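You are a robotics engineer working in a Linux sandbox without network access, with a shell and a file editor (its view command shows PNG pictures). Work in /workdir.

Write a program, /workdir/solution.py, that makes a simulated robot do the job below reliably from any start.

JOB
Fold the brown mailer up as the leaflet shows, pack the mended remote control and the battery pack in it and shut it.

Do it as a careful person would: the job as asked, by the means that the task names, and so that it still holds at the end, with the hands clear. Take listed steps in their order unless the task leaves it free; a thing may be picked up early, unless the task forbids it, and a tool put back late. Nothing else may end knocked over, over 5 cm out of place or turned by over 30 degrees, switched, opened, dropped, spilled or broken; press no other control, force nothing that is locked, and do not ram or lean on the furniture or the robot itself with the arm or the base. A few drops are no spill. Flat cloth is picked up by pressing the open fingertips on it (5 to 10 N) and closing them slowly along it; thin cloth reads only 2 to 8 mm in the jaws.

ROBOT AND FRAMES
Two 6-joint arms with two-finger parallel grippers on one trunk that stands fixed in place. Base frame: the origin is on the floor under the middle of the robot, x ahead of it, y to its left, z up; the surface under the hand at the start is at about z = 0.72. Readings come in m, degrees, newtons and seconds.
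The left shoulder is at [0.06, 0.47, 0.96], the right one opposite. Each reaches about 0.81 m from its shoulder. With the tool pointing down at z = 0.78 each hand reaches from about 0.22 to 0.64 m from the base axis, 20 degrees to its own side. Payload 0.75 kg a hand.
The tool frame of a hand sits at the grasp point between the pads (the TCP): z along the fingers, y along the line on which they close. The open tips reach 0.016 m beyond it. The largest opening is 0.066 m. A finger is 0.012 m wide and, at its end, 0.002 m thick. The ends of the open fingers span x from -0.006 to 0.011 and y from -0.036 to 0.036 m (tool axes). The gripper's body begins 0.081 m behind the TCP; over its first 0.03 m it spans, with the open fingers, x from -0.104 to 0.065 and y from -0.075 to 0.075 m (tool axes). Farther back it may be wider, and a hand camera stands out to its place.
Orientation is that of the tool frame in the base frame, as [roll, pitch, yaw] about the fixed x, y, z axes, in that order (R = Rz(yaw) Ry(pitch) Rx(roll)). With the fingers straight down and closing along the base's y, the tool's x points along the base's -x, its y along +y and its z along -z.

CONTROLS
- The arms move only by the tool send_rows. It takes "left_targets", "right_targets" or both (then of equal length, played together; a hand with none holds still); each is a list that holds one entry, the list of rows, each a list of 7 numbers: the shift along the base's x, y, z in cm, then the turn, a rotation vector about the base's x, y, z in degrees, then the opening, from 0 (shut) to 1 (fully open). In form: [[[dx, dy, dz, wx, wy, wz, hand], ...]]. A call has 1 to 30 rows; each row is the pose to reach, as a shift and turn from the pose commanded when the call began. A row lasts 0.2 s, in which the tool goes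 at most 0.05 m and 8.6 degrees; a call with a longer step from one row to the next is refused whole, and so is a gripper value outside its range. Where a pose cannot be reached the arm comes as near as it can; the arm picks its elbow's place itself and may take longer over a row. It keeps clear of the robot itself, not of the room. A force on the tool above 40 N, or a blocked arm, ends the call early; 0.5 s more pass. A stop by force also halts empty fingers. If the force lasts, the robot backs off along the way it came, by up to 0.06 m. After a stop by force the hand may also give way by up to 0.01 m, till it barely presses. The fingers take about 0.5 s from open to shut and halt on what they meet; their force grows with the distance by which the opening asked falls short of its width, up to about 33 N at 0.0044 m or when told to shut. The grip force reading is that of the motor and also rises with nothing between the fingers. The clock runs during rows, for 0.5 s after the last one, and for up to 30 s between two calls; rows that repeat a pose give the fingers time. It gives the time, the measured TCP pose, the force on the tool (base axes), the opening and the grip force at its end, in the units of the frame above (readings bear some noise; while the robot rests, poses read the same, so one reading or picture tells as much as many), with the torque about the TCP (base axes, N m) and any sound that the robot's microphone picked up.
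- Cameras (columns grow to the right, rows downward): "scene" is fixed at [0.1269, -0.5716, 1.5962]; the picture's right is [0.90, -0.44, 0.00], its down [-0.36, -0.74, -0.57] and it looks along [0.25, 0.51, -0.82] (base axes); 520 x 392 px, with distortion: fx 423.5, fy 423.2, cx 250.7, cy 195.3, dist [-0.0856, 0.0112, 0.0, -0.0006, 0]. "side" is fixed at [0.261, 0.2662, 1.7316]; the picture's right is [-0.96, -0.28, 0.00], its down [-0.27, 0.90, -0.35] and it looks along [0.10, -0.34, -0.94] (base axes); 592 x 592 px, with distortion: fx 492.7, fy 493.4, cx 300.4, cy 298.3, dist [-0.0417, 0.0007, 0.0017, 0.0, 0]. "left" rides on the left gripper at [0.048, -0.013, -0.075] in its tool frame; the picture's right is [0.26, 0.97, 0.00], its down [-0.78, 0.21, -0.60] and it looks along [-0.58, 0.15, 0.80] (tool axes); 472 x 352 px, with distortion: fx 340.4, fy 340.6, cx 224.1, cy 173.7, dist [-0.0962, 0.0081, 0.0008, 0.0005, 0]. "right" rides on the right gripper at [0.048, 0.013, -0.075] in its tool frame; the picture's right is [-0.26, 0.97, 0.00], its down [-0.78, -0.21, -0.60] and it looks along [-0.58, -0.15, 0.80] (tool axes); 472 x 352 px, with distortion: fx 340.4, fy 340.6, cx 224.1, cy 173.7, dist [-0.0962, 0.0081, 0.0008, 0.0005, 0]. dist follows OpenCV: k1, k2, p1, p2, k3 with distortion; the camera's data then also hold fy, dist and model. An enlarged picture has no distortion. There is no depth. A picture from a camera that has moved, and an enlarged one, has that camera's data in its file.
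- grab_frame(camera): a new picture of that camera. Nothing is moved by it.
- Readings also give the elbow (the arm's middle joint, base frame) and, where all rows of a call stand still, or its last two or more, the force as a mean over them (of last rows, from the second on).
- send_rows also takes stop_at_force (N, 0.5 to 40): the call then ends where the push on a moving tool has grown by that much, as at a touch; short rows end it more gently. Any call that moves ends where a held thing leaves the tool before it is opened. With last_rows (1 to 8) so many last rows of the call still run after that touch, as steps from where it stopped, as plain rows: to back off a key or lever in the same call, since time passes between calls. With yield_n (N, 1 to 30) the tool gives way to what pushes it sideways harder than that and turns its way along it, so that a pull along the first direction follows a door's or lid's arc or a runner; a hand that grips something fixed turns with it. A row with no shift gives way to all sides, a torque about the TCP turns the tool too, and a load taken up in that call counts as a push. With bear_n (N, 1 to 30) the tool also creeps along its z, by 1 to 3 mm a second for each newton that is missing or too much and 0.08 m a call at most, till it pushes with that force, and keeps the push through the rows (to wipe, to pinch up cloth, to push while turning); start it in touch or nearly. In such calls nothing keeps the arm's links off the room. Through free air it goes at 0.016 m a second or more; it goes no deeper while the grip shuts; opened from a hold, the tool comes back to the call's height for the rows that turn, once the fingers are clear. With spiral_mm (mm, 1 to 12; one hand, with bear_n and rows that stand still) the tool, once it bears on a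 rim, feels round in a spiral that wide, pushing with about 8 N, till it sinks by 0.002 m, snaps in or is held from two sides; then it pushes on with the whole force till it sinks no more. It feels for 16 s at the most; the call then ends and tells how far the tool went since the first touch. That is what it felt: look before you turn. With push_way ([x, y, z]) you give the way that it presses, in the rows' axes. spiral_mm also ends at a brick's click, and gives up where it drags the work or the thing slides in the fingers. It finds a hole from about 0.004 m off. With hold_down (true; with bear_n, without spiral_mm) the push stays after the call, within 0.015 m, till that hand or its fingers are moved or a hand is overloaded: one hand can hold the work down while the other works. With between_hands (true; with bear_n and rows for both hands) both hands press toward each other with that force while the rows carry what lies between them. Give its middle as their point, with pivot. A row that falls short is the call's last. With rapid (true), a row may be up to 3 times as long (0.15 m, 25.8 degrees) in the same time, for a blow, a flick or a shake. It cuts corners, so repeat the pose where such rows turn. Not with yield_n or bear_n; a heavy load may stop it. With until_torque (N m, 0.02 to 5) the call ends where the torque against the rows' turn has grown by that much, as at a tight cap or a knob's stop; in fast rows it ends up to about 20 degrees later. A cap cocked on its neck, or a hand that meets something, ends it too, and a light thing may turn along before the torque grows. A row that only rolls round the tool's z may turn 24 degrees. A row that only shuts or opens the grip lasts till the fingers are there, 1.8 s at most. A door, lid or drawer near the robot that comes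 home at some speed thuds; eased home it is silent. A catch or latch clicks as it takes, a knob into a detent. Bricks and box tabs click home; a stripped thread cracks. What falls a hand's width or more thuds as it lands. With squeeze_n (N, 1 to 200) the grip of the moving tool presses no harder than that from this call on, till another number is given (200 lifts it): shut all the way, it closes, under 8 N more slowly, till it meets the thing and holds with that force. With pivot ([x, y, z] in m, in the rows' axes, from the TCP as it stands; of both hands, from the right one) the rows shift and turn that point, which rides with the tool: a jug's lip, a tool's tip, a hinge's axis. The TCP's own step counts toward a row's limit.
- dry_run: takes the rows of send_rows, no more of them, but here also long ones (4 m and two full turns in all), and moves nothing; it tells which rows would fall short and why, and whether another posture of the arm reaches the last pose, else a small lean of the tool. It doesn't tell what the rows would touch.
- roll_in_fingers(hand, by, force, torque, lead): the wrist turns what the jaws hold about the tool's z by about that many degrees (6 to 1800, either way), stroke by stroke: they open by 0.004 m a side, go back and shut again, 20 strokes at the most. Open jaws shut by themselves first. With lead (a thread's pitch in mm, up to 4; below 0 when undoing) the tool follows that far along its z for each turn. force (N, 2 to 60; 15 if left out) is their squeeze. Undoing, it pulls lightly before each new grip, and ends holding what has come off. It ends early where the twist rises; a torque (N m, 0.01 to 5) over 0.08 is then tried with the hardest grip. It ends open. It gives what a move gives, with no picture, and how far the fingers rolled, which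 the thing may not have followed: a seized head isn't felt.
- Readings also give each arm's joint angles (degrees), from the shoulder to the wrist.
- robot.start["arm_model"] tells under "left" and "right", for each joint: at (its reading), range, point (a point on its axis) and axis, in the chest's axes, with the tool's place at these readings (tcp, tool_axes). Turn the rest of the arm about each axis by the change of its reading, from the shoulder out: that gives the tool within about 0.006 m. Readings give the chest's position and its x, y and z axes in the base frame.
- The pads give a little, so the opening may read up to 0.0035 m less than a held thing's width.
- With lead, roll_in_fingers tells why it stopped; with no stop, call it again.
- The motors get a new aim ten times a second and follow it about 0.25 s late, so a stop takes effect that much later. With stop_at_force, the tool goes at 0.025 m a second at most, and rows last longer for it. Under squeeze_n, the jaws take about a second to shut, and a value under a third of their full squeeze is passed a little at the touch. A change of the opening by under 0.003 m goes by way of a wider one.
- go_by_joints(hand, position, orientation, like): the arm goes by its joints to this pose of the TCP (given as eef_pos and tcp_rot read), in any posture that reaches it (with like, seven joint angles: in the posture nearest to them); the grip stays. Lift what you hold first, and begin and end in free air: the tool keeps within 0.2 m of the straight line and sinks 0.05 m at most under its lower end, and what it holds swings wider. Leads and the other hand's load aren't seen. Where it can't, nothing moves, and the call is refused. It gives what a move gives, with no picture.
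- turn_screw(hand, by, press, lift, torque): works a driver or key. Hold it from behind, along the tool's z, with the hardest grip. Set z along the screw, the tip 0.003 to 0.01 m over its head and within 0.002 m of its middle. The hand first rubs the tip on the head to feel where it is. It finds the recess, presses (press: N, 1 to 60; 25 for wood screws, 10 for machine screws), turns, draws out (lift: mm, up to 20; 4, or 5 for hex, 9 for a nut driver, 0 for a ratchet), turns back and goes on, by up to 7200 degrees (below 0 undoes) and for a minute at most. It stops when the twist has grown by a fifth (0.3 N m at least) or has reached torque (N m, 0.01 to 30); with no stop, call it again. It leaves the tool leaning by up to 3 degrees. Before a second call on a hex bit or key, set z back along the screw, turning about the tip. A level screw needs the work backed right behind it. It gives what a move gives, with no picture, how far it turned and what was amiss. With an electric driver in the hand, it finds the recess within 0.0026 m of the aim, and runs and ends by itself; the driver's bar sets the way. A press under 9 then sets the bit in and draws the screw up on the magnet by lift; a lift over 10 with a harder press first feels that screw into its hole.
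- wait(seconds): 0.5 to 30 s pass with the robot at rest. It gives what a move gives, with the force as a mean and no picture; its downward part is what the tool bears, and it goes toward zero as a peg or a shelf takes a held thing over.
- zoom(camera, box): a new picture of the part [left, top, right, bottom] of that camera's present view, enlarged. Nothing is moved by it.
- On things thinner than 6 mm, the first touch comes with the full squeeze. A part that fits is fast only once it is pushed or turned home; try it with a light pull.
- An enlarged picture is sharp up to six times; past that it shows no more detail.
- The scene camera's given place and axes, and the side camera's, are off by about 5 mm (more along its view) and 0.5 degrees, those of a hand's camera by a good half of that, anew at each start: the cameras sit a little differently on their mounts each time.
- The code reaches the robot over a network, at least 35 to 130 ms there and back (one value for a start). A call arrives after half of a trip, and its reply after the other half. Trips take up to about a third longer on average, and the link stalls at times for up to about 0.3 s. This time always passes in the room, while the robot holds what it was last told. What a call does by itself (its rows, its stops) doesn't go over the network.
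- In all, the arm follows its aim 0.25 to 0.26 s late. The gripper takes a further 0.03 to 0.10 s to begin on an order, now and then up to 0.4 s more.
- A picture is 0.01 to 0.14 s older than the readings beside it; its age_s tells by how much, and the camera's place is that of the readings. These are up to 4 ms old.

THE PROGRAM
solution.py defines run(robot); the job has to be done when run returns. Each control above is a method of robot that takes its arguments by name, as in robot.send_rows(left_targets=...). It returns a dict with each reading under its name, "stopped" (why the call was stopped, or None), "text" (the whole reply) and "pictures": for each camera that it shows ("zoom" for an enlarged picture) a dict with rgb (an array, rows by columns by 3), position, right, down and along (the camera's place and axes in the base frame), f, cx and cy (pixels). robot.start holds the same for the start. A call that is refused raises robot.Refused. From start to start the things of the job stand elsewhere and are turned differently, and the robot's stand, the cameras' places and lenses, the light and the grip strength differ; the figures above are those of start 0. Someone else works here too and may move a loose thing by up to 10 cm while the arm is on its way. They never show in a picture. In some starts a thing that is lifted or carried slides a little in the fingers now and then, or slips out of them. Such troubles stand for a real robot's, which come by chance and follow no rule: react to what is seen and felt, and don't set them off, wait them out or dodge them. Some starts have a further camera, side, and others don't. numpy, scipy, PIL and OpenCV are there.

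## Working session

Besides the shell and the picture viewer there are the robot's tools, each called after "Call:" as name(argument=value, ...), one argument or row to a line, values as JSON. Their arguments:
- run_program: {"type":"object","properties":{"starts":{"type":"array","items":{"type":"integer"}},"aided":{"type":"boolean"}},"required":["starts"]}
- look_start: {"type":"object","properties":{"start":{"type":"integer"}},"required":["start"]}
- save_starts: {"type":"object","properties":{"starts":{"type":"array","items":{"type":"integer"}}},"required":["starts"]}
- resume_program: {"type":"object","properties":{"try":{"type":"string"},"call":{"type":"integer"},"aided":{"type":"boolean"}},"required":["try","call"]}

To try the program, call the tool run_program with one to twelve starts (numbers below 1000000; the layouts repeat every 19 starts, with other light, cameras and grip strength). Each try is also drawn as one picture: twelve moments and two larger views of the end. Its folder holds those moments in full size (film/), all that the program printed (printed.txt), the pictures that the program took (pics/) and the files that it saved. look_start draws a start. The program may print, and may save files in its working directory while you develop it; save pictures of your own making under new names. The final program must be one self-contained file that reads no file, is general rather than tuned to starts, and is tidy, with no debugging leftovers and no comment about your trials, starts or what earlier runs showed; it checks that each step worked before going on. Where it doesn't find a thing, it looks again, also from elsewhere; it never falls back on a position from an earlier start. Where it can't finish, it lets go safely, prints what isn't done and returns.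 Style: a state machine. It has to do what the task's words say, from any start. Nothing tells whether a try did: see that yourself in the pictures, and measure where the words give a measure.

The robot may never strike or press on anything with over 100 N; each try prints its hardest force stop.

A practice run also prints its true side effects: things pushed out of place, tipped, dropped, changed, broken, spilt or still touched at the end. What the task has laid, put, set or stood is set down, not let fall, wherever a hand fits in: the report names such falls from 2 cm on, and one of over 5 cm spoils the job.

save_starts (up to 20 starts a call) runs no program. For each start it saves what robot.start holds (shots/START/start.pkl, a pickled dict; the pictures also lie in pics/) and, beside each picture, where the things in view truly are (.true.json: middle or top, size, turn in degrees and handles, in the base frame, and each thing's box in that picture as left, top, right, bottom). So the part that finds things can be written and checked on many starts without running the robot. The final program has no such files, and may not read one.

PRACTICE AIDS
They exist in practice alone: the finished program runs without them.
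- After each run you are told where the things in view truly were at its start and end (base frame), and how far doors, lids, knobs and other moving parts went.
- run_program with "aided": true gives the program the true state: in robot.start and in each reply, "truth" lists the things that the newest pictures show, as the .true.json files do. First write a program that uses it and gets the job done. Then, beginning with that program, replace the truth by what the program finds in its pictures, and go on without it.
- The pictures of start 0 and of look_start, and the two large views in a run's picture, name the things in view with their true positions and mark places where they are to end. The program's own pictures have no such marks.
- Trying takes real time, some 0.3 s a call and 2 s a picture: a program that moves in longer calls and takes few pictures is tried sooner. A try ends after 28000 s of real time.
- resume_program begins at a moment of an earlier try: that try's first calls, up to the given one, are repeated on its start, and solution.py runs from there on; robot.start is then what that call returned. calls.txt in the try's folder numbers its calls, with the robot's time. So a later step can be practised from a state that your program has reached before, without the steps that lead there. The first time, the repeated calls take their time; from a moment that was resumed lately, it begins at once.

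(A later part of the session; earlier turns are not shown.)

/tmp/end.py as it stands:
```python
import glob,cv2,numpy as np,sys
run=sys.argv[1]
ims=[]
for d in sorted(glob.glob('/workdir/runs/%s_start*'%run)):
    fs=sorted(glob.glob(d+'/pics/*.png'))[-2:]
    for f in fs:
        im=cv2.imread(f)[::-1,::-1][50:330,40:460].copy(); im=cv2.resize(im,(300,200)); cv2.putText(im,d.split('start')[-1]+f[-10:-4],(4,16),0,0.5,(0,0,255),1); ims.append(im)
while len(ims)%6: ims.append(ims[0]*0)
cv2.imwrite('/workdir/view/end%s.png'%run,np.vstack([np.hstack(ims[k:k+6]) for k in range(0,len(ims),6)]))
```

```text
truly, parts that move: brown mailer back wall turns from 90 (shut) to 0 (open) degrees: -0 at the start, -0 to 91.3 on the way, 91.3 at the end; brown mailer front wall turns from 90 (shut) to 0 (open) degrees: 0 at the start, 0 to 142 on the way, 88.7 at the end; brown mailer right outer wall turns from 90 (shut) to 0 (open) degrees: -0 at the start, -0.2 to 90.4 on the way, 89.6 at the end; brown mailer right back ear turns from 90 (shut) to 0 (open) degrees: 0 at the start, -1.2 to 151.2 on the way, 89.5 at the end; brown mailer right front ear turns from 90 (shut) to 0 (open) degrees: -0 at the start, -14.9 to 149.2 on the way, 89.5 at the end; brown mailer right wall top turns from 90 (shut) to 0 (open) degrees: 0 at the start, 0 to 80 on the way, 79.1 at the end; brown mailer left outer wall turns from 90 (shut) to 0 (open) degrees: -0 at the start, -0.4 to 90.4 on the way, 89.6 at the end; brown mailer left back ear turns from 90 (shut) to 0 (open) degrees: 0 at the start, -5.7 to 151.6 on the way, 89.5 at the end
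pack: stopped in row 17 (right hand): the held thing left the tool; the commanded pose is now the measured one
The mailer is folded, packed and shut.

start 121: the program ran to its end; ended at 768 s after 373 calls; force stops 0; side effects: none; picture: runs/111_start121/film.png
truly, at the start (base frame, m): brown mailer middle [0.295, 0.055, 0.721], turned -86.0 degrees; mended remote control middle [0.278, -0.357, 0.728], turned -94.0 degrees; brown mailer inside top [0.299, 0.055, 0.723], turned -86.0 degrees; battery pack middle [0.424, -0.351, 0.728], turned -101.0 degrees; brown mailer back wall middle [0.384, 0.061, 0.721], turned to -0.0 degrees (shut 90.0, open 0.0); brown mailer right back ear middle [0.391, -0.06, 0.721], turned to 0.0 degrees (shut 90.0, open 0.0); brown mailer right outer wall middle [0.303, -0.074, 0.721], turned to -0.0 degrees (shut 90.0, open 0.0); brown mailer right inner wall middle [0.307, -0.141, 0.721], turned to 0.0 degrees (shut 90.0, open 0.0); brown mailer lid middle [0.472, 0.066, 0.721], turned to -0.0 degrees (shut 90.0, open 0.0); brown mailer front wall middle [0.206, 0.049, 0.721], turned to 0.0 degrees (shut 90.0, open 0.0); brown mailer right wall top middle [0.305, -0.107, 0.721], turned to 0.0 degrees (shut 90.0, open 0.0); brown mailer right lid wing middle [0.48, -0.043, 0.721], turned to 0.0 degrees (shut 90.0, open 0.0); brown mailer left back ear middle [0.375, 0.182, 0.721], turned to 0.0 degrees (shut 90.0, open 0.0); brown mailer left outer wall middle [0.287, 0.184, 0.721], turned to -0.0 degrees (shut 90.0, open 0.0); brown mailer right front ear middle [0.215, -0.071, 0.721], turned to -0.0 degrees (shut 90.0, open 0.0); brown mailer left lid wing middle [0.466, 0.176, 0.721], turned to 0.0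 degrees (shut 90.0, open 0.0)
truly, at the end (base frame, m): brown mailer middle [0.369, 0.002, 0.721], turned -88.0 degrees; mended remote control middle [0.356, 0.002, 0.731], turned -178.0 degrees; brown mailer inside top [0.373, 0.002, 0.723], turned -88.0 degrees; battery pack middle [0.403, 0.005, 0.731], turned 92.0 degrees; brown mailer left wall top middle [0.365, 0.097, 0.783], turned to 83.1 degrees (shut 90.0, open 0.0); brown mailer right wall top middle [0.373, -0.093, 0.783], turned to 80.6 degrees (shut 90.0, open 0.0); brown mailer left front ear middle [0.331, 0.096, 0.752], turned to 89.5 degrees (shut 90.0, open 0.0); brown mailer right front ear middle [0.338, -0.094, 0.752], turned to 89.5 degrees (shut 90.0, open 0.0); brown mailer left outer wall middle [0.365, 0.101, 0.752], turned to 89.6 degrees (shut 90.0, open 0.0); brown mailer left lid wing middle [0.366, 0.089, 0.758], turned to 89.3 degrees (shut 90.0, open 0.0); brown mailer left inner wall middle [0.365, 0.094, 0.753], turned to 96.2 degrees (shut 90.0, open 0.0); brown mailer right outer wall middle [0.373, -0.096, 0.752], turned to 89.6 degrees (shut 90.0, open 0.0); brown mailer right lid wing middle [0.372, -0.083, 0.758], turned to 94.0 degrees (shut 90.0, open 0.0); brown mailer left back ear middle [0.397, 0.098, 0.75], turned to 89.5 degrees (shut 90.0, open 0.0); brown mailer right inner wall middle [0.372, -0.089, 0.754], turned to 98.6 degrees (shut 90.0, open 0.0); brown mailer right back ear middle [0.405, -0.092, 0.75], turned to 89.5 degrees (shut 90.0, open 0.0)
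truly, parts that move: brown mailer back wall turns from 90 (shut) to 0 (open) degrees: -0 at the start, -0 to 91.3 on the way, 91.3 at the end; brown mailer right back ear turns from 90 (shut) to 0 (open) degrees: 0 at the start, -1.2 to 151.7 on the way, 89.5 at the end; brown mailer right outer wall turns from 90 (shut) to 0 (open) degrees: -0 at the start, -0.2 to 90.4 on the way, 89.6 at the end; brown mailer right inner wall turns from 90 (shut) to 0 (open) degrees: 0 at the start, -1.2 to 103.5 on the way, 98.6 at the end; brown mailer lid turns from 90 (shut) to 0 (open) degrees: -0 at the start, -1.6 to 91.1 on the way, 91.1 at the end; brown mailer front wall turns from 90 (shut) to 0 (open) degrees: 0 at the start, 0 to 142.6 on the way, 87 at the end; brown mailer right wall top turns from 90 (shut) to 0 (open) degrees: 0 at the start, 0 to 83.7 on the way, 80.6 at the end; brown mailer right lid wing turns from 90 (shut) to 0 (open) degrees: 0 at the start, -1.7 to 162.9 on the way, 94 at the end
The mailer is folded, packed and shut.

start 123: the program ran to its end; ended at 846 s after 375 calls; force stops 0; side effects: none; picture: runs/111_start123/film.png
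truly, at the start (base frame, m): brown mailer middle [0.344, 0.085, 0.721], turned -70.0 degrees; mended remote control middle [0.303, -0.315, 0.728], turned -121.0 degrees; brown mailer inside top [0.348, 0.086, 0.723], turned -70.0 degrees; battery pack middle [0.49, -0.317, 0.728], turned -109.0 degrees; brown mailer right outer wall middle [0.388, -0.036, 0.721], turned to -0.0 degrees (shut 90.0, open 0.0); brown mailer front wall middle [0.26, 0.055, 0.721], turned to 0.0 degrees (shut 90.0, open 0.0); brown mailer right front ear middle [0.302, -0.059, 0.721], turned to -0.0 degrees (shut 90.0, open 0.0); brown mailer back wall middle [0.428, 0.116, 0.721], turned to -0.0 degrees (shut 90.0, open 0.0); brown mailer right wall top middle [0.399, -0.068, 0.721], turned to 0.0 degrees (shut 90.0, open 0.0); brown mailer right back ear middle [0.468, 0.001, 0.721], turned to 0.0 degrees (shut 90.0, open 0.0); brown mailer right inner wall middle [0.41, -0.099, 0.721], turned to 0.0 degrees (shut 90.0, open 0.0); brown mailer left outer wall middle [0.3, 0.207, 0.721], turned to -0.0 degrees (shut 90.0, open 0.0); brown mailer left front ear middle [0.22, 0.169, 0.721], turned to -0.0 degrees (shut 90.0, open 0.0); brown mailer lid middle [0.511, 0.145, 0.721], turned to -0.0 degrees (shut 90.0, open 0.0); brown mailer left back ear middle [0.386, 0.229, 0.721], turned to 0.0 degrees (shut 90.0, open 0.0); brown mailer right lid wing middle [0.549, 0.043, 0.721], turned to 0.0 degrees (shut 90.0, open 0.0)
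truly, at the end (base frame, m): brown mailer middle [0.362, 0.004, 0.721], turned -85.0 degrees; mended remote control middle [0.355, 0.006, 0.731], turned -175.0 degrees; brown mailer inside top [0.366, 0.005, 0.723], turned -85.0 degrees; battery pack middle [0.395, 0.005, 0.731], turned 95.0 degrees; brown mailer left wall top middle [0.355, 0.099, 0.783], turned to 83.9 degrees (shut 90.0, open 0.0); brown mailer right wall top middle [0.37, -0.091, 0.783], turned to 81.6 degrees (shut 90.0, open 0.0); brown mailer left outer wall middle [0.354, 0.102, 0.752], turned to 89.6 degrees (shut 90.0, open 0.0); brown mailer left lid wing middle [0.358, 0.089, 0.758], turned to 95.1 degrees (shut 90.0, open 0.0); brown mailer left front ear middle [0.321, 0.096, 0.751], turned to 89.5 degrees (shut 90.0, open 0.0); brown mailer left inner wall middle [0.355, 0.095, 0.753], turned to 95.4 degrees (shut 90.0, open 0.0); brown mailer right front ear middle [0.336, -0.093, 0.751], turned to 89.5 degrees (shut 90.0, open 0.0); brown mailer left back ear middle [0.388, 0.102, 0.751], turned to 89.5 degrees (shut 90.0, open 0.0); brown mailer right outer wall middle [0.37, -0.094, 0.752], turned to 89.6 degrees (shut 90.0, open 0.0); brown mailer right inner wall middle [0.37, -0.087, 0.753], turned to 97.7 degrees (shut 90.0, open 0.0); brown mailer right lid wing middle [0.372, -0.081, 0.758], turned to 93.2 degrees (shut 90.0, open 0.0); brown mailer right back ear middle [0.403, -0.088, 0.751], turned to 89.5 degrees (shut 90.0, open 0.0)
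truly, parts that move: brown mailer right outer wall turns from 90 (shut) to 0 (open) degrees: -0 at the start, -0.3 to 90.4 on the way, 89.6 at the end; brown mailer front wall turns from 90 (shut) to 0 (open) degrees: 0 at the start, 0 to 142.9 on the way, 88.5 at the end; brown mailer right front ear turns from 90 (shut) to 0 (open) degrees: -0 at the start, -18.1 to 150.2 on the way, 89.5 at the end; brown mailer back wall turns from 90 (shut) to 0 (open) degrees: -0 at the start, -0 to 91.3 on the way, 88.5 at the end; brown mailer right wall top turns from 90 (shut) to 0 (open) degrees: 0 at the start, 0 to 83.2 on the way, 81.6 at the end; brown mailer right back ear turns from 90 (shut) to 0 (open) degrees: 0 at the start, -1.2 to 148.9 on the way, 89.5 at the end; brown mailer right inner wall turns from 90 (shut) to 0 (open) degrees: 0 at the start, -1 to 99.5 on the way, 97.7 at the end; brown mailer left outer wall turns from 90 (shut) to 0 (open) degrees: -0 at the start, -0.3 to 90.4 on the way, 89.6 at the end
The mailer is folded, packed and shut.

start 124: the program ran to its end; ended at 759 s after 349 calls; force stops 0; side effects: none; picture: runs/111_start124/film.png
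truly, at the start (base frame, m): brown mailer middle [0.297, 0.023, 0.721], turned -93.0 degrees; mended remote control middle [0.319, -0.323, 0.728], turned -59.0 degrees; brown mailer inside top [0.301, 0.023, 0.723], turned -93.0 degrees; battery pack middle [0.489, -0.375, 0.728], turned -84.0 degrees; brown mailer front wall middle [0.208, 0.027, 0.721], turned to 0.0 degrees (shut 90.0, open 0.0); brown mailer back wall middle [0.386, 0.019, 0.721], turned to -0.0 degrees (shut 90.0, open 0.0); brown mailer right outer wall middle [0.29, -0.106, 0.721], turned to -0.0 degrees (shut 90.0, open 0.0); brown mailer right front ear middle [0.203, -0.094, 0.721], turned to -0.0 degrees (shut 90.0, open 0.0); brown mailer right back ear middle [0.379, -0.102, 0.721], turned to 0.0 degrees (shut 90.0, open 0.0); brown mailer right wall top middle [0.289, -0.14, 0.721], turned to 0.0 degrees (shut 90.0, open 0.0); brown mailer left outer wall middle [0.303, 0.152, 0.721], turned to -0.0 degrees (shut 90.0, open 0.0); brown mailer right inner wall middle [0.287, -0.173, 0.721], turned to 0.0 degrees (shut 90.0, open 0.0); brown mailer left front ear middle [0.214, 0.148, 0.721], turned to -0.0 degrees (shut 90.0, open 0.0); brown mailer left back ear middle [0.391, 0.14, 0.721], turned to 0.0 degrees (shut 90.0, open 0.0); brown mailer lid middle [0.474, 0.014, 0.721], turned to -0.0 degrees (shut 90.0, open 0.0); brown mailer left wall top middle [0.305, 0.186, 0.721], turned to 0.0 degrees (shut 90.0, open 0.0)
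truly, at the end (base frame, m): brown mailer middle [0.373, 0.0, 0.721], turned -91.0 degrees; mended remote control middle [0.358, -0.002, 0.731], turned 175.0 degrees; battery pack middle [0.403, -0.003, 0.731], turned 86.0 degrees; brown mailer left wall top middle [0.374, 0.095, 0.783], turned to 83.0 degrees (shut 90.0, open 0.0); brown mailer right wall top middle [0.372, -0.095, 0.783], turned to 79.1 degrees (shut 90.0, open 0.0); brown mailer left front ear middle [0.34, 0.095, 0.751], turned to 89.5 degrees (shut 90.0, open 0.0); brown mailer right front ear middle [0.338, -0.095, 0.751], turned to 89.5 degrees (shut 90.0, open 0.0); brown mailer left outer wall middle [0.374, 0.098, 0.752], turned to 89.6 degrees (shut 90.0, open 0.0); brown mailer left lid wing middle [0.374, 0.086, 0.758], turned to 90.9 degrees (shut 90.0, open 0.0); brown mailer left inner wall middle [0.374, 0.091, 0.753], turned to 96.3 degrees (shut 90.0, open 0.0); brown mailer right outer wall middle [0.372, -0.099, 0.752], turned to 89.6 degrees (shut 90.0, open 0.0); brown mailer right lid wing middle [0.372, -0.085, 0.758], turned to 94.6 degrees (shut 90.0, open 0.0); brown mailer right inner wall middle [0.372, -0.092, 0.754], turned to 100.1 degrees (shut 90.0, open 0.0); brown mailer left back ear middle [0.406, 0.095, 0.75], turned to 89.5 degrees (shut 90.0, open 0.0); brown mailer right back ear middle [0.404, -0.096, 0.75], turned to 89.5 degrees (shut 90.0, open 0.0); brown mailer lid middle [0.373, 0.0, 0.78], turned to 91.0 degrees (shut 90.0, open 0.0)
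truly, parts that move: brown mailer front wall turns from 90 (shut) to 0 (open) degrees: 0 at the start, 0 to 143.7 on the way, 88.5 at the end; brown mailer back wall turns from 90 (shut) to 0 (open) degrees: -0 at the start, -0 to 91.3 on the way, 91.3 at the end; brown mailer right outer wall turns from 90 (shut) to 0 (open) degrees: -0 at the start, -0.2 to 90.4 on the way, 89.6 at the end; brown mailer right front ear turns from 90 (shut) to 0 (open) degrees: -0 at the start, -20.4 to 147.5 on the way, 89.5 at the end; brown mailer right back ear turns from 90 (shut) to 0 (open) degrees: 0 at the start, -1.2 to 152.4 on the way, 89.5 at the end; brown mailer right wall top turns from 90 (shut) to 0 (open) degrees: 0 at the start, 0 to 79.7 on the way, 79.1 at the end; brown mailer left outer wall turns from 90 (shut) to 0 (open) degrees: -0 at the start, -0.2 to 90.4 on the way, 89.6 at the end; brown mailer right inner wall turns from 90 (shut) to 0 (open) degrees: 0 at the start, -0.9 to 107.5 on the way, 100.1 at the end
The mailer is folded, packed and shut.

start 127: the program ran to its end; ended at 853 s after 391 calls; force stops 0; side effects: none; picture: runs/111_start127/film.png
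truly, at the start (base frame, m): brown mailer middle [0.298, 0.064, 0.721], turned -64.0 degrees; mended remote control middle [0.314, -0.312, 0.728], turned -87.0 degrees; brown mailer inside top [0.302, 0.066, 0.723], turned -64.0 degrees; battery pack middle [0.427, -0.321, 0.728], turned -62.0 degrees; brown mailer right outer wall middle [0.355, -0.052, 0.721], turned to -0.0 degrees (shut 90.0, open 0.0); brown mailer right back ear middle [0.431, -0.007, 0.721], turned to 0.0 degrees (shut 90.0, open 0.0); brown mailer back wall middle [0.379, 0.103, 0.721], turned to -0.0 degrees (shut 90.0, open 0.0); brown mailer right wall top middle [0.37, -0.083, 0.721], turned to 0.0 degrees (shut 90.0, open 0.0); brown mailer right front ear middle [0.272, -0.084, 0.721], turned to -0.0 degrees (shut 90.0, open 0.0); brown mailer right inner wall middle [0.384, -0.113, 0.721], turned to 0.0 degrees (shut 90.0, open 0.0); brown mailer front wall middle [0.218, 0.025, 0.721], turned to 0.0 degrees (shut 90.0, open 0.0); brown mailer right lid wing middle [0.507, 0.043, 0.721], turned to 0.0 degrees (shut 90.0, open 0.0); brown mailer lid middle [0.458, 0.141, 0.721], turned to -0.0 degrees (shut 90.0, open 0.0); brown mailer left back ear middle [0.325, 0.211, 0.721], turned to 0.0 degrees (shut 90.0, open 0.0); brown mailer left outer wall middle [0.242, 0.18, 0.721], turned to -0.0 degrees (shut 90.0, open 0.0); brown mailer left front ear middle [0.166, 0.134, 0.721], turned to -0.0 degrees (shut 90.0, open 0.0)
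truly, at the end (base frame, m): brown mailer middle [0.369, 0.0, 0.721], turned -91.0 degrees; mended remote control middle [0.35, -0.002, 0.731], turned 179.0 degrees; brown mailer inside top [0.373, 0.0, 0.723], turned -91.0 degrees; battery pack middle [0.401, 0.0, 0.731], turned 90.0 degrees; brown mailer left wall top middle [0.37, 0.095, 0.783], turned to 82.6 degrees (shut 90.0, open 0.0); brown mailer right wall top middle [0.368, -0.095, 0.783], turned to 79.2 degrees (shut 90.0, open 0.0); brown mailer left outer wall middle [0.37, 0.099, 0.752], turned to 89.6 degrees (shut 90.0, open 0.0); brown mailer left lid wing middle [0.372, 0.086, 0.758], turned to 93.2 degrees (shut 90.0, open 0.0); brown mailer left inner wall middle [0.37, 0.091, 0.753], turned to 96.6 degrees (shut 90.0, open 0.0); brown mailer right front ear middle [0.334, -0.095, 0.752], turned to 89.5 degrees (shut 90.0, open 0.0); brown mailer left back ear middle [0.403, 0.095, 0.751], turned to 89.5 degrees (shut 90.0, open 0.0); brown mailer right outer wall middle [0.368, -0.098, 0.752], turned to 89.6 degrees (shut 90.0, open 0.0); brown mailer right lid wing middle [0.37, -0.087, 0.758], turned to 91.1 degrees (shut 90.0, open 0.0); brown mailer right inner wall middle [0.368, -0.091, 0.754], turned to 100.0 degrees (shut 90.0, open 0.0); brown mailer right back ear middle [0.401, -0.095, 0.751], turned to 89.5 degrees (shut 90.0, open 0.0); brown mailer lid middle [0.371, 0.0, 0.78], turned to 93.1 degrees (shut 90.0, open 0.0)
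truly, parts that move: brown mailer right outer wall turns from 90 (shut) to 0 (open) degrees: -0 at the start, -0.3 to 90.4 on the way, 89.6 at the end; brown mailer right back ear turns from 90 (shut) to 0 (open) degrees: 0 at the start, -1.3 to 138.3 on the way, 89.5 at the end; brown mailer back wall turns from 90 (shut) to 0 (open) degrees: -0 at the start, -0 to 92.3 on the way, 89.2 at the end; brown mailer right wall top turns from 90 (shut) to 0 (open) degrees: 0 at the start, 0 to 80.4 on the way, 79.2 at the end; brown mailer right front ear turns from 90 (shut) to 0 (open) degrees: -0 at the start, -23.8 to 150.8 on the way, 89.5 at the end; brown mailer right inner wall turns from 90 (shut) to 0 (open) degrees: 0 at the start, -1.3 to 112.3 on the way, 100 at the end; brown mailer front wall turns from 90 (shut) to 0 (open) degrees: 0 at the start, 0 to 144.9 on the way, 88.1 at the end; brown mailer right lid wing turns from 90 (shut) to 0 (open) degrees: 0 at the start, -1.3 to 153.7 on the way, 91.1 at the end
The mailer is folded, packed and shut.

start 128: the program ran to its end; ended at 776 s after 362 calls; force stops 0; side effects: none; picture: runs/111_start128/film.png
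truly, at the start (base frame, m): brown mailer middle [0.272, 0.072, 0.721], turned -81.0 degrees; mended remote control middle [0.301, -0.344, 0.728], turned -81.0 degrees; brown mailer inside top [0.276, 0.072, 0.723], turned -81.0 degrees; battery pack middle [0.444, -0.319, 0.728], turned -80.0 degrees; brown mailer back wall middle [0.361, 0.085, 0.721], turned to -0.0 degrees (shut 90.0, open 0.0); brown mailer right back ear middle [0.378, -0.034, 0.721], turned to 0.0 degrees (shut 90.0, open 0.0); brown mailer lid middle [0.448, 0.099, 0.721], turned to -0.0 degrees (shut 90.0, open 0.0); brown mailer right outer wall middle [0.292, -0.056, 0.721], turned to -0.0 degrees (shut 90.0, open 0.0); brown mailer right lid wing middle [0.465, -0.009, 0.721], turned to 0.0 degrees (shut 90.0, open 0.0); brown mailer right wall top middle [0.297, -0.089, 0.721], turned to 0.0 degrees (shut 90.0, open 0.0); brown mailer left back ear middle [0.341, 0.205, 0.721], turned to 0.0 degrees (shut 90.0, open 0.0); brown mailer front wall middle [0.184, 0.058, 0.721], turned to 0.0 degrees (shut 90.0, open 0.0); brown mailer left outer wall middle [0.253, 0.199, 0.721], turned to -0.0 degrees (shut 90.0, open 0.0); brown mailer left lid wing middle [0.432, 0.207, 0.721], turned to 0.0 degrees (shut 90.0, open 0.0); brown mailer right inner wall middle [0.302, -0.122, 0.721], turned to 0.0 degrees (shut 90.0, open 0.0); brown mailer right front ear middle [0.204, -0.061, 0.721], turned to -0.0 degrees (shut 90.0, open 0.0)
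truly, at the end (base frame, m): brown mailer middle [0.364, 0.004, 0.721], turned -89.0 degrees; mended remote control middle [0.35, 0.003, 0.731], turned -179.0 degrees; brown mailer inside top [0.368, 0.004, 0.723], turned -89.0 degrees; battery pack middle [0.399, 0.004, 0.731], turned 91.0 degrees; brown mailer left wall top middle [0.363, 0.099, 0.783], turned to 83.1 degrees (shut 90.0, open 0.0); brown mailer right wall top middle [0.365, -0.091, 0.783], turned to 80.8 degrees (shut 90.0, open 0.0); brown mailer left outer wall middle [0.363, 0.102, 0.752], turned to 89.6 degrees (shut 90.0, open 0.0); brown mailer left front ear middle [0.329, 0.098, 0.752], turned to 89.5 degrees (shut 90.0, open 0.0); brown mailer left lid wing middle [0.364, 0.091, 0.758], turned to 89.2 degrees (shut 90.0, open 0.0); brown mailer left inner wall middle [0.363, 0.095, 0.753], turned to 96.2 degrees (shut 90.0, open 0.0); brown mailer right front ear middle [0.331, -0.092, 0.752], turned to 89.5 degrees (shut 90.0, open 0.0); brown mailer left back ear middle [0.395, 0.099, 0.75], turned to 89.5 degrees (shut 90.0, open 0.0); brown mailer right outer wall middle [0.365, -0.095, 0.752], turned to 89.6 degrees (shut 90.0, open 0.0); brown mailer right lid wing middle [0.366, -0.084, 0.758], turned to 89.0 degrees (shut 90.0, open 0.0); brown mailer right inner wall middle [0.365, -0.088, 0.754], turned to 98.4 degrees (shut 90.0, open 0.0); brown mailer right back ear middle [0.397, -0.091, 0.75], turned to 89.5 degrees (shut 90.0, open 0.0)
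truly, parts that move: brown mailer back wall turns from 90 (shut) to 0 (open) degrees: -0 at the start, -0 to 91 on the way, 91 at the end; brown mailer right back ear turns from 90 (shut) to 0 (open) degrees: 0 at the start, -1.2 to 150 on the way, 89.5 at the end; brown mailer lid turns from 90 (shut) to 0 (open) degrees: -0 at the start, -1.9 to 91.4 on the way, 91.4 at the end; brown mailer right outer wall turns from 90 (shut) to 0 (open) degrees: -0 at the start, -0.2 to 90.4 on the way, 89.6 at the end; brown mailer right lid wing turns from 90 (shut) to 0 (open) degrees: 0 at the start, -1.7 to 156.6 on the way, 89 at the end; brown mailer right wall top turns from 90 (shut) to 0 (open) degrees: 0 at the start, 0 to 85 on the way, 80.8 at the end; brown mailer left back ear turns from 90 (shut) to 0 (open) degrees: 0 at the start, -6.2 to 149.8 on the way, 89.5 at the end; brown mailer front wall turns from 90 (shut) to 0 (open) degrees: 0 at the start, 0 to 142.7 on the way, 87.8 at the end
The mailer is folded, packed and shut.

start 129: the program ran to its end; ended at 736 s after 330 calls; force stops 0; side effects: none; picture: runs/111_start129/film.png
truly, at the start (base frame, m): brown mailer middle [0.31, 0.04, 0.721], turned -105.0 degrees; mended remote control middle [0.258, -0.32, 0.728], turned -84.0 degrees; brown mailer inside top [0.314, 0.039, 0.723], turned -105.0 degrees; battery pack middle [0.487, -0.385, 0.728], turned -76.0 degrees; brown mailer front wall middle [0.224, 0.064, 0.721], turned to 0.0 degrees (shut 90.0, open 0.0); brown mailer back wall middle [0.397, 0.017, 0.721], turned to -0.0 degrees (shut 90.0, open 0.0); brown mailer right outer wall middle [0.276, -0.084, 0.721], turned to -0.0 degrees (shut 90.0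, open 0.0); brown mailer right front ear middle [0.193, -0.053, 0.721], turned to -0.0 degrees (shut 90.0, open 0.0); brown mailer right wall top middle [0.267, -0.117, 0.721], turned to 0.0 degrees (shut 90.0, open 0.0); brown mailer right back ear middle [0.363, -0.1, 0.721], turned to 0.0 degrees (shut 90.0, open 0.0); brown mailer left outer wall middle [0.344, 0.165, 0.721], turned to -0.0 degrees (shut 90.0, open 0.0); brown mailer left front ear middle [0.257, 0.181, 0.721], turned to -0.0 degrees (shut 90.0, open 0.0); brown mailer left back ear middle [0.427, 0.134, 0.721], turned to 0.0 degrees (shut 90.0, open 0.0); brown mailer right inner wall middle [0.258, -0.149, 0.721], turned to 0.0 degrees (shut 90.0, open 0.0); brown mailer left wall top middle [0.353, 0.197, 0.721], turned to 0.0 degrees (shut 90.0, open 0.0); brown mailer lid middle [0.481, -0.007, 0.721], turned to -0.0 degrees (shut 90.0, open 0.0)
truly, at the end (base frame, m): brown mailer middle [0.368, -0.004, 0.721], turned -87.0 degrees; mended remote control middle [0.359, -0.002, 0.731], turned -177.0 degrees; battery pack middle [0.403, -0.003, 0.731], turned 93.0 degrees; brown mailer left wall top middle [0.363, 0.091, 0.783], turned to 82.3 degrees (shut 90.0, open 0.0); brown mailer right wall top middle [0.374, -0.099, 0.783], turned to 80.3 degrees (shut 90.0, open 0.0); brown mailer right front ear middle [0.34, -0.101, 0.752], turned to 89.5 degrees (shut 90.0, open 0.0); brown mailer left outer wall middle [0.363, 0.095, 0.752], turned to 89.6 degrees (shut 90.0, open 0.0); brown mailer left front ear middle [0.329, 0.089, 0.752], turned to 89.5 degrees (shut 90.0, open 0.0); brown mailer left lid wing middle [0.364, 0.082, 0.758], turned to 92.8 degrees (shut 90.0, open 0.0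); brown mailer left inner wall middle [0.364, 0.087, 0.753], turned to 97.0 degrees (shut 90.0, open 0.0); brown mailer right lid wing middle [0.373, -0.091, 0.758], turned to 89.0 degrees (shut 90.0, open 0.0); brown mailer right outer wall middle [0.374, -0.102, 0.752], turned to 89.6 degrees (shut 90.0, open 0.0); brown mailer right inner wall middle [0.373, -0.095, 0.754], turned to 98.9 degrees (shut 90.0, open 0.0); brown mailer left back ear middle [0.395, 0.093, 0.75], turned to 89.5 degrees (shut 90.0, open 0.0); brown mailer right back ear middle [0.406, -0.097, 0.75], turned to 89.5 degrees (shut 90.0, open 0.0); brown mailer lid middle [0.369, -0.004, 0.78], turned to 91.0 degrees (shut 90.0, open 0.0)
truly, parts that move: brown mailer front wall turns from 90 (shut) to 0 (open) degrees: 0 at the start, 0 to 142 on the way, 87.7 at the end; brown mailer back wall turns from 90 (shut) to 0 (open) degrees: -0 at the start, -0 to 91.3 on the way, 91.3 at the end; brown mailer right outer wall turns from 90 (shut) to 0 (open) degrees: -0 at the start, -0.2 to 90.4 on the way, 89.6 at the end; brown mailer right front ear turns from 90 (shut) to 0 (open) degrees: -0 at the start, -14.9 to 148.1 on the way, 89.5 at the end; brown mailer right wall top turns from 90 (shut) to 0 (open) degrees: 0 at the start, 0 to 82.1 on the way, 80.3 at the end; brown mailer right back ear turns from 90 (shut) to 0 (open) degrees: 0 at the start, -1.3 to 151.9 on the way, 89.5 at the end; brown mailer left outer wall turns from 90 (shut) to 0 (open) degrees: -0 at the start, -0.3 to 90.4 on the way, 89.6 at the end; brown mailer left front ear turns from 90 (shut) to 0 (open) degrees: -0 at the start, -14.9 to 149.2 on the way, 89.5 at the end
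The mailer is folded, packed and shut.

start 130: the program ran to its end; ended at 876 s after 421 calls; force stops 1, the hardest at 40 N; side effects: none; picture: runs/111_start130/film.png
truly, at the start (base frame, m): brown mailer middle [0.294, 0.036, 0.721], turned -110.0 degrees; mended remote control middle [0.301, -0.346, 0.728], turned -66.0 degrees; brown mailer inside top [0.298, 0.035, 0.723], turned -110.0 degrees; battery pack middle [0.474, -0.387, 0.728], turned -115.0 degrees; brown mailer back wall middle [0.378, 0.005, 0.721], turned to -0.0 degrees (shut 90.0, open 0.0); brown mailer left back ear middle [0.419, 0.119, 0.721], turned to 0.0 degrees (shut 90.0, open 0.0); brown mailer lid middle [0.461, -0.025, 0.721], turned to -0.0 degrees (shut 90.0, open 0.0); brown mailer right back ear middle [0.335, -0.108, 0.721], turned to 0.0 degrees (shut 90.0, open 0.0); brown mailer left outer wall middle [0.339, 0.157, 0.721], turned to -0.0 degrees (shut 90.0, open 0.0); brown mailer front wall middle [0.21, 0.067, 0.721], turned to 0.0 degrees (shut 90.0, open 0.0); brown mailer right outer wall middle [0.25, -0.085, 0.721], turned to -0.0 degrees (shut 90.0, open 0.0); brown mailer left lid wing middle [0.499, 0.077, 0.721], turned to 0.0 degrees (shut 90.0, open 0.0); brown mailer left wall top middle [0.35, 0.189, 0.721], turned to 0.0 degrees (shut 90.0, open 0.0); brown mailer right lid wing middle [0.424, -0.128, 0.721], turned to 0.0 degrees (shut 90.0, open 0.0); brown mailer right wall top middle [0.238, -0.117, 0.721], turned to 0.0 degrees (shut 90.0, open 0.0); brown mailer left front ear middle [0.253, 0.18, 0.721], turned to -0.0 degrees (shut 90.0, open 0.0)
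truly, at the end (base frame, m): brown mailer middle [0.374, 0.004, 0.721], turned -87.0 degrees; mended remote control middle [0.36, 0.002, 0.731], turned -178.0 degrees; brown mailer inside top [0.378, 0.004, 0.723], turned -87.0 degrees; battery pack middle [0.406, 0.002, 0.731], turned 93.0 degrees; brown mailer left wall top middle [0.37, 0.099, 0.783], turned to 83.0 degrees (shut 90.0, open 0.0); brown mailer right wall top middle [0.378, -0.092, 0.783], turned to 78.5 degrees (shut 90.0, open 0.0); brown mailer left outer wall middle [0.37, 0.102, 0.752], turned to 89.6 degrees (shut 90.0, open 0.0); brown mailer left front ear middle [0.337, 0.097, 0.751], turned to 89.5 degrees (shut 90.0, open 0.0); brown mailer left lid wing middle [0.37, 0.089, 0.758], turned to 93.7 degrees (shut 90.0, open 0.0); brown mailer left inner wall middle [0.37, 0.095, 0.753], turned to 96.3 degrees (shut 90.0, open 0.0); brown mailer left back ear middle [0.402, 0.1, 0.75], turned to 89.5 degrees (shut 90.0, open 0.0); brown mailer right outer wall middle [0.378, -0.095, 0.752], turned to 89.7 degrees (shut 90.0, open 0.0); brown mailer right lid wing middle [0.378, -0.082, 0.758], turned to 92.5 degrees (shut 90.0, open 0.0); brown mailer right inner wall middle [0.378, -0.088, 0.754], turned to 100.6 degrees (shut 90.0, open 0.0); brown mailer right back ear middle [0.41, -0.09, 0.75], turned to 89.5 degrees (shut 90.0, open 0.0); brown mailer lid middle [0.374, 0.004, 0.78], turned to 91.0 degrees (shut 90.0, open 0.0)
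truly, parts that move: brown mailer back wall turns from 90 (shut) to 0 (open) degrees: -0 at the start, -0 to 91.3 on the way, 91.3 at the end; brown mailer left back ear turns from 90 (shut) to 0 (open) degrees: 0 at the start, -5.1 to 150.9 on the way, 89.5 at the end; brown mailer lid turns from 90 (shut) to 0 (open) degrees: -0 at the start, -0.5 to 91.1 on the way, 91 at the end; brown mailer right back ear turns from 90 (shut) to 0 (open) degrees: 0 at the start, -1.2 to 152.7 on the way, 89.5 at the end; brown mailer left outer wall turns from 90 (shut) to 0 (open) degrees: -0 at the start, -0.3 to 90.4 on the way, 89.6 at the end; brown mailer front wall turns from 90 (shut) to 0 (open) degrees: 0 at the start, 0 to 143.2 on the way, 89.1 at the end; brown mailer right outer wall turns from 90 (shut) to 0 (open) degrees: -0 at the start, -0.2 to 90.4 on the way, 89.7 at the end; brown mailer left lid wing turns from 90 (shut) to 0 (open) degrees: 0 at the start, -0.4 to 159.6 on the way, 93.7 at the end
front wall: stopped in row 4 (left hand): the force on the tool passed its limit at 40 N (the readings are from after the stop); the commanded pose is now the measured one
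The mailer is folded, packed and shut.

start 131: the program ran to its end; ended at 927 s after 442 calls; force stops 0; side effects: none; picture: runs/111_start131/film.png
truly, at the start (base frame, m): brown mailer middle [0.27, 0.232, 0.721], turned -26.0 degrees; mended remote control middle [0.447, -0.071, 0.728], turned -64.0 degrees; brown mailer inside top [0.272, 0.235, 0.723], turned -26.0 degrees; battery pack middle [0.544, 0.094, 0.728], turned -33.0 degrees; brown mailer right front ear middle [0.34, 0.099, 0.721], turned to -0.0 degrees (shut 90.0, open 0.0); mailer leaflet middle [0.526, 0.533, 0.853], turned -41.0 degrees; brown mailer front wall middle [0.231, 0.151, 0.721], turned to 0.0 degrees (shut 90.0, open 0.0); brown mailer right outer wall middle [0.386, 0.175, 0.721], turned to -0.0 degrees (shut 90.0, open 0.0); brown mailer right wall top middle [0.416, 0.16, 0.721], turned to 0.0 degrees (shut 90.0, open 0.0); brown mailer tuck flap middle [0.385, 0.467, 0.721], turned to -0.0 degrees (shut 90.0, open 0.0); brown mailer right lid wing middle [0.447, 0.344, 0.721], turned to 0.0 degrees (shut 90.0, open 0.0); brown mailer right inner wall middle [0.446, 0.146, 0.721], turned to 0.0 degrees (shut 90.0, open 0.0); brown mailer lid middle [0.348, 0.391, 0.721], turned to -0.0 degrees (shut 90.0, open 0.0); brown mailer back wall middle [0.309, 0.312, 0.721], turned to -0.0 degrees (shut 90.0, open 0.0); brown mailer right back ear middle [0.418, 0.258, 0.721], turned to 0.0 degrees (shut 90.0, open 0.0); brown mailer left lid wing middle [0.25, 0.44, 0.721], turned to 0.0 degrees (shut 90.0, open 0.0)
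truly, at the end (base frame, m): brown mailer middle [0.372, 0.046, 0.721], turned -89.0 degrees; mended remote control middle [0.357, 0.045, 0.731], turned 0.0 degrees; brown mailer inside top [0.376, 0.046, 0.723], turned -89.0 degrees; battery pack middle [0.405, 0.049, 0.731], turned -89.0 degrees; brown mailer left wall top middle [0.37, 0.141, 0.783], turned to 81.0 degrees (shut 90.0, open 0.0); brown mailer right wall top middle [0.374, -0.049, 0.783], turned to 81.6 degrees (shut 90.0, open 0.0); brown mailer right front ear middle [0.34, -0.05, 0.752], turned to 89.5 degrees (shut 90.0, open 0.0); brown mailer left outer wall middle [0.37, 0.145, 0.752], turned to 89.6 degrees (shut 90.0, open 0.0); brown mailer left lid wing middle [0.371, 0.132, 0.758], turned to 92.2 degrees (shut 90.0, open 0.0); brown mailer left inner wall middle [0.37, 0.138, 0.754], turned to 98.3 degrees (shut 90.0, open 0.0); brown mailer right outer wall middle [0.374, -0.052, 0.752], turned to 89.6 degrees (shut 90.0, open 0.0); brown mailer right lid wing middle [0.374, -0.04, 0.758], turned to 91.4 degrees (shut 90.0, open 0.0); brown mailer right inner wall middle [0.374, -0.045, 0.753], turned to 97.7 degrees (shut 90.0, open 0.0); brown mailer left back ear middle [0.402, 0.142, 0.75], turned to 89.5 degrees (shut 90.0, open 0.0); brown mailer right back ear middle [0.406, -0.048, 0.75], turned to 89.5 degrees (shut 90.0, open 0.0); brown mailer lid middle [0.372, 0.046, 0.78], turned to 91.1 degrees (shut 90.0, open 0.0)
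truly, parts that move: brown mailer right front ear turns from 90 (shut) to 0 (open) degrees: -0 at the start, -18.7 to 156.7 on the way, 89.5 at the end; brown mailer front wall turns from 90 (shut) to 0 (open) degrees: 0 at the start, 0 to 143.1 on the way, 87.7 at the end; brown mailer right outer wall turns from 90 (shut) to 0 (open) degrees: -0 at the start, -0.4 to 90.5 on the way, 89.6 at the end; brown mailer right wall top turns from 90 (shut) to 0 (open) degrees: 0 at the start, 0 to 82.2 on the way, 81.6 at the end; brown mailer tuck flap turns from 90 (shut) to 0 (open) degrees: -0 at the start, -0 to 123.3 on the way, 88.4 at the end; brown mailer right lid wing turns from 90 (shut) to 0 (open) degrees: 0 at the start, -1.4 to 160 on the way, 91.4 at the end; brown mailer right inner wall turns from 90 (shut) to 0 (open) degrees: 0 at the start, -1.5 to 102.5 on the way, 97.7 at the end; brown mailer lid turns from 90 (shut) to 0 (open) degrees: -0 at the start, -0.5 to 91.1 on the way, 91.1 at the end
The mailer is folded, packed and shut.

start 134: the program ran to its end; ended at 765 s after 348 calls; force stops 0; side effects: none; picture: runs/111_start134/film.png
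truly, at the start (base frame, m): brown mailer middle [0.324, -0.006, 0.721], turned -129.0 degrees; mended remote control middle [0.304, -0.343, 0.728], turned -63.0 degrees; brown mailer inside top [0.327, -0.008, 0.723], turned -129.0 degrees; battery pack middle [0.454, -0.37, 0.728], turned -108.0 degrees; brown mailer front wall middle [0.255, 0.05, 0.721], turned to 0.0 degrees (shut 90.0, open 0.0); brown mailer right outer wall middle [0.244, -0.106, 0.721], turned to -0.0 degrees (shut 90.0, open 0.0); brown mailer right front ear middle [0.18, -0.045, 0.721], turned to -0.0 degrees (shut 90.0, open 0.0); brown mailer back wall middle [0.394, -0.061, 0.721], turned to -0.0 degrees (shut 90.0, open 0.0); brown mailer right wall top middle [0.223, -0.133, 0.721], turned to 0.0 degrees (shut 90.0, open 0.0); brown mailer right back ear middle [0.318, -0.155, 0.721], turned to 0.0 degrees (shut 90.0, open 0.0); brown mailer left outer wall middle [0.405, 0.095, 0.721], turned to -0.0 degrees (shut 90.0, open 0.0); brown mailer left front ear middle [0.331, 0.144, 0.721], turned to -0.0 degrees (shut 90.0, open 0.0); brown mailer right inner wall middle [0.202, -0.159, 0.721], turned to 0.0 degrees (shut 90.0, open 0.0); brown mailer left back ear middle [0.469, 0.034, 0.721], turned to 0.0 degrees (shut 90.0, open 0.0); brown mailer left wall top middle [0.426, 0.122, 0.721], turned to 0.0 degrees (shut 90.0, open 0.0); brown mailer lid middle [0.463, -0.116, 0.721], turned to -0.0 degrees (shut 90.0, open 0.0)
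truly, at the end (base frame, m): brown mailer middle [0.37, 0.001, 0.721], turned -89.0 degrees; mended remote control middle [0.357, 0.003, 0.731], turned -180.0 degrees; brown mailer inside top [0.374, 0.001, 0.723], turned -89.0 degrees; battery pack middle [0.402, 0.002, 0.731], turned 91.0 degrees; brown mailer left wall top middle [0.368, 0.096, 0.783], turned to 82.9 degrees (shut 90.0, open 0.0); brown mailer right wall top middle [0.372, -0.094, 0.783], turned to 80.6 degrees (shut 90.0, open 0.0); brown mailer right front ear middle [0.338, -0.095, 0.751], turned to 89.5 degrees (shut 90.0, open 0.0); brown mailer left outer wall middle [0.368, 0.1, 0.752], turned to 89.6 degrees (shut 90.0, open 0.0); brown mailer left front ear middle [0.335, 0.096, 0.751], turned to 89.5 degrees (shut 90.0, open 0.0); brown mailer left lid wing middle [0.368, 0.087, 0.758], turned to 93.0 degrees (shut 90.0, open 0.0); brown mailer left inner wall middle [0.368, 0.092, 0.753], turned to 96.3 degrees (shut 90.0, open 0.0); brown mailer right outer wall middle [0.372, -0.097, 0.752], turned to 89.6 degrees (shut 90.0, open 0.0); brown mailer right lid wing middle [0.372, -0.085, 0.758], turned to 93.3 degrees (shut 90.0, open 0.0); brown mailer right inner wall middle [0.372, -0.09, 0.754], turned to 98.6 degrees (shut 90.0, open 0.0); brown mailer left back ear middle [0.4, 0.097, 0.75], turned to 89.5 degrees (shut 90.0, open 0.0); brown mailer right back ear middle [0.404, -0.093, 0.75], turned to 89.5 degrees (shut 90.0, open 0.0)
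truly, parts that move: brown mailer front wall turns from 90 (shut) to 0 (open) degrees: 0 at the start, 0 to 144.1 on the way, 88.7 at the end; brown mailer right outer wall turns from 90 (shut) to 0 (open) degrees: -0 at the start, -0.3 to 90.4 on the way, 89.6 at the end; brown mailer right front ear turns from 90 (shut) to 0 (open) degrees: -0 at the start, -21.5 to 149.5 on the way, 89.5 at the end; brown mailer back wall turns from 90 (shut) to 0 (open) degrees: -0 at the start, -0 to 91.3 on the way, 91.3 at the end; brown mailer right wall top turns from 90 (shut) to 0 (open) degrees: 0 at the start, 0 to 85.8 on the way, 80.6 at the end; brown mailer right back ear turns from 90 (shut) to 0 (open) degrees: 0 at the start, -1.2 to 154.6 on the way, 89.5 at the end; brown mailer left outer wall turns from 90 (shut) to 0 (open) degrees: -0 at the start, -0.3 to 90.4 on the way, 89.6 at the end; brown mailer left front ear turns from 90 (shut) to 0 (open) degrees: -0 at the start, -21.5 to 148.9 on the way, 89.5 at the end
The mailer is folded, packed and shut.
```

```bash
cd /workdir && python3 /tmp/end.py 111; ls -la view/end111.png; for d in runs/111_start*; do echo $d; cat $d/printed.txt; done
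```

```text
-rw-r--r-- 1 agent agent 1701368 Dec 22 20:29 view/end111.png
runs/111_start114
The mailer is folded, packed and shut.
runs/111_start117
The mailer is folded, packed and shut.
runs/111_start118
pack: stopped in row 17 (right hand): the held thing left the tool; the commanded pose is now the measured one
The mailer is folded, packed and shut.
runs/111_start121
The mailer is folded, packed and shut.
runs/111_start123
The mailer is folded, packed and shut.
runs/111_start124
The mailer is folded, packed and shut.
runs/111_start127
The mailer is folded, packed and shut.
runs/111_start128
The mailer is folded, packed and shut.
runs/111_start129
The mailer is folded, packed and shut.
runs/111_start130
front wall: stopped in row 4 (left hand): the force on the tool passed its limit at 40 N (the readings are from after the stop); the commanded pose is now the measured one
The mailer is folded, packed and shut.
runs/111_start131
The mailer is folded, packed and shut.
runs/111_start134
The mailer is folded, packed and shut.
```

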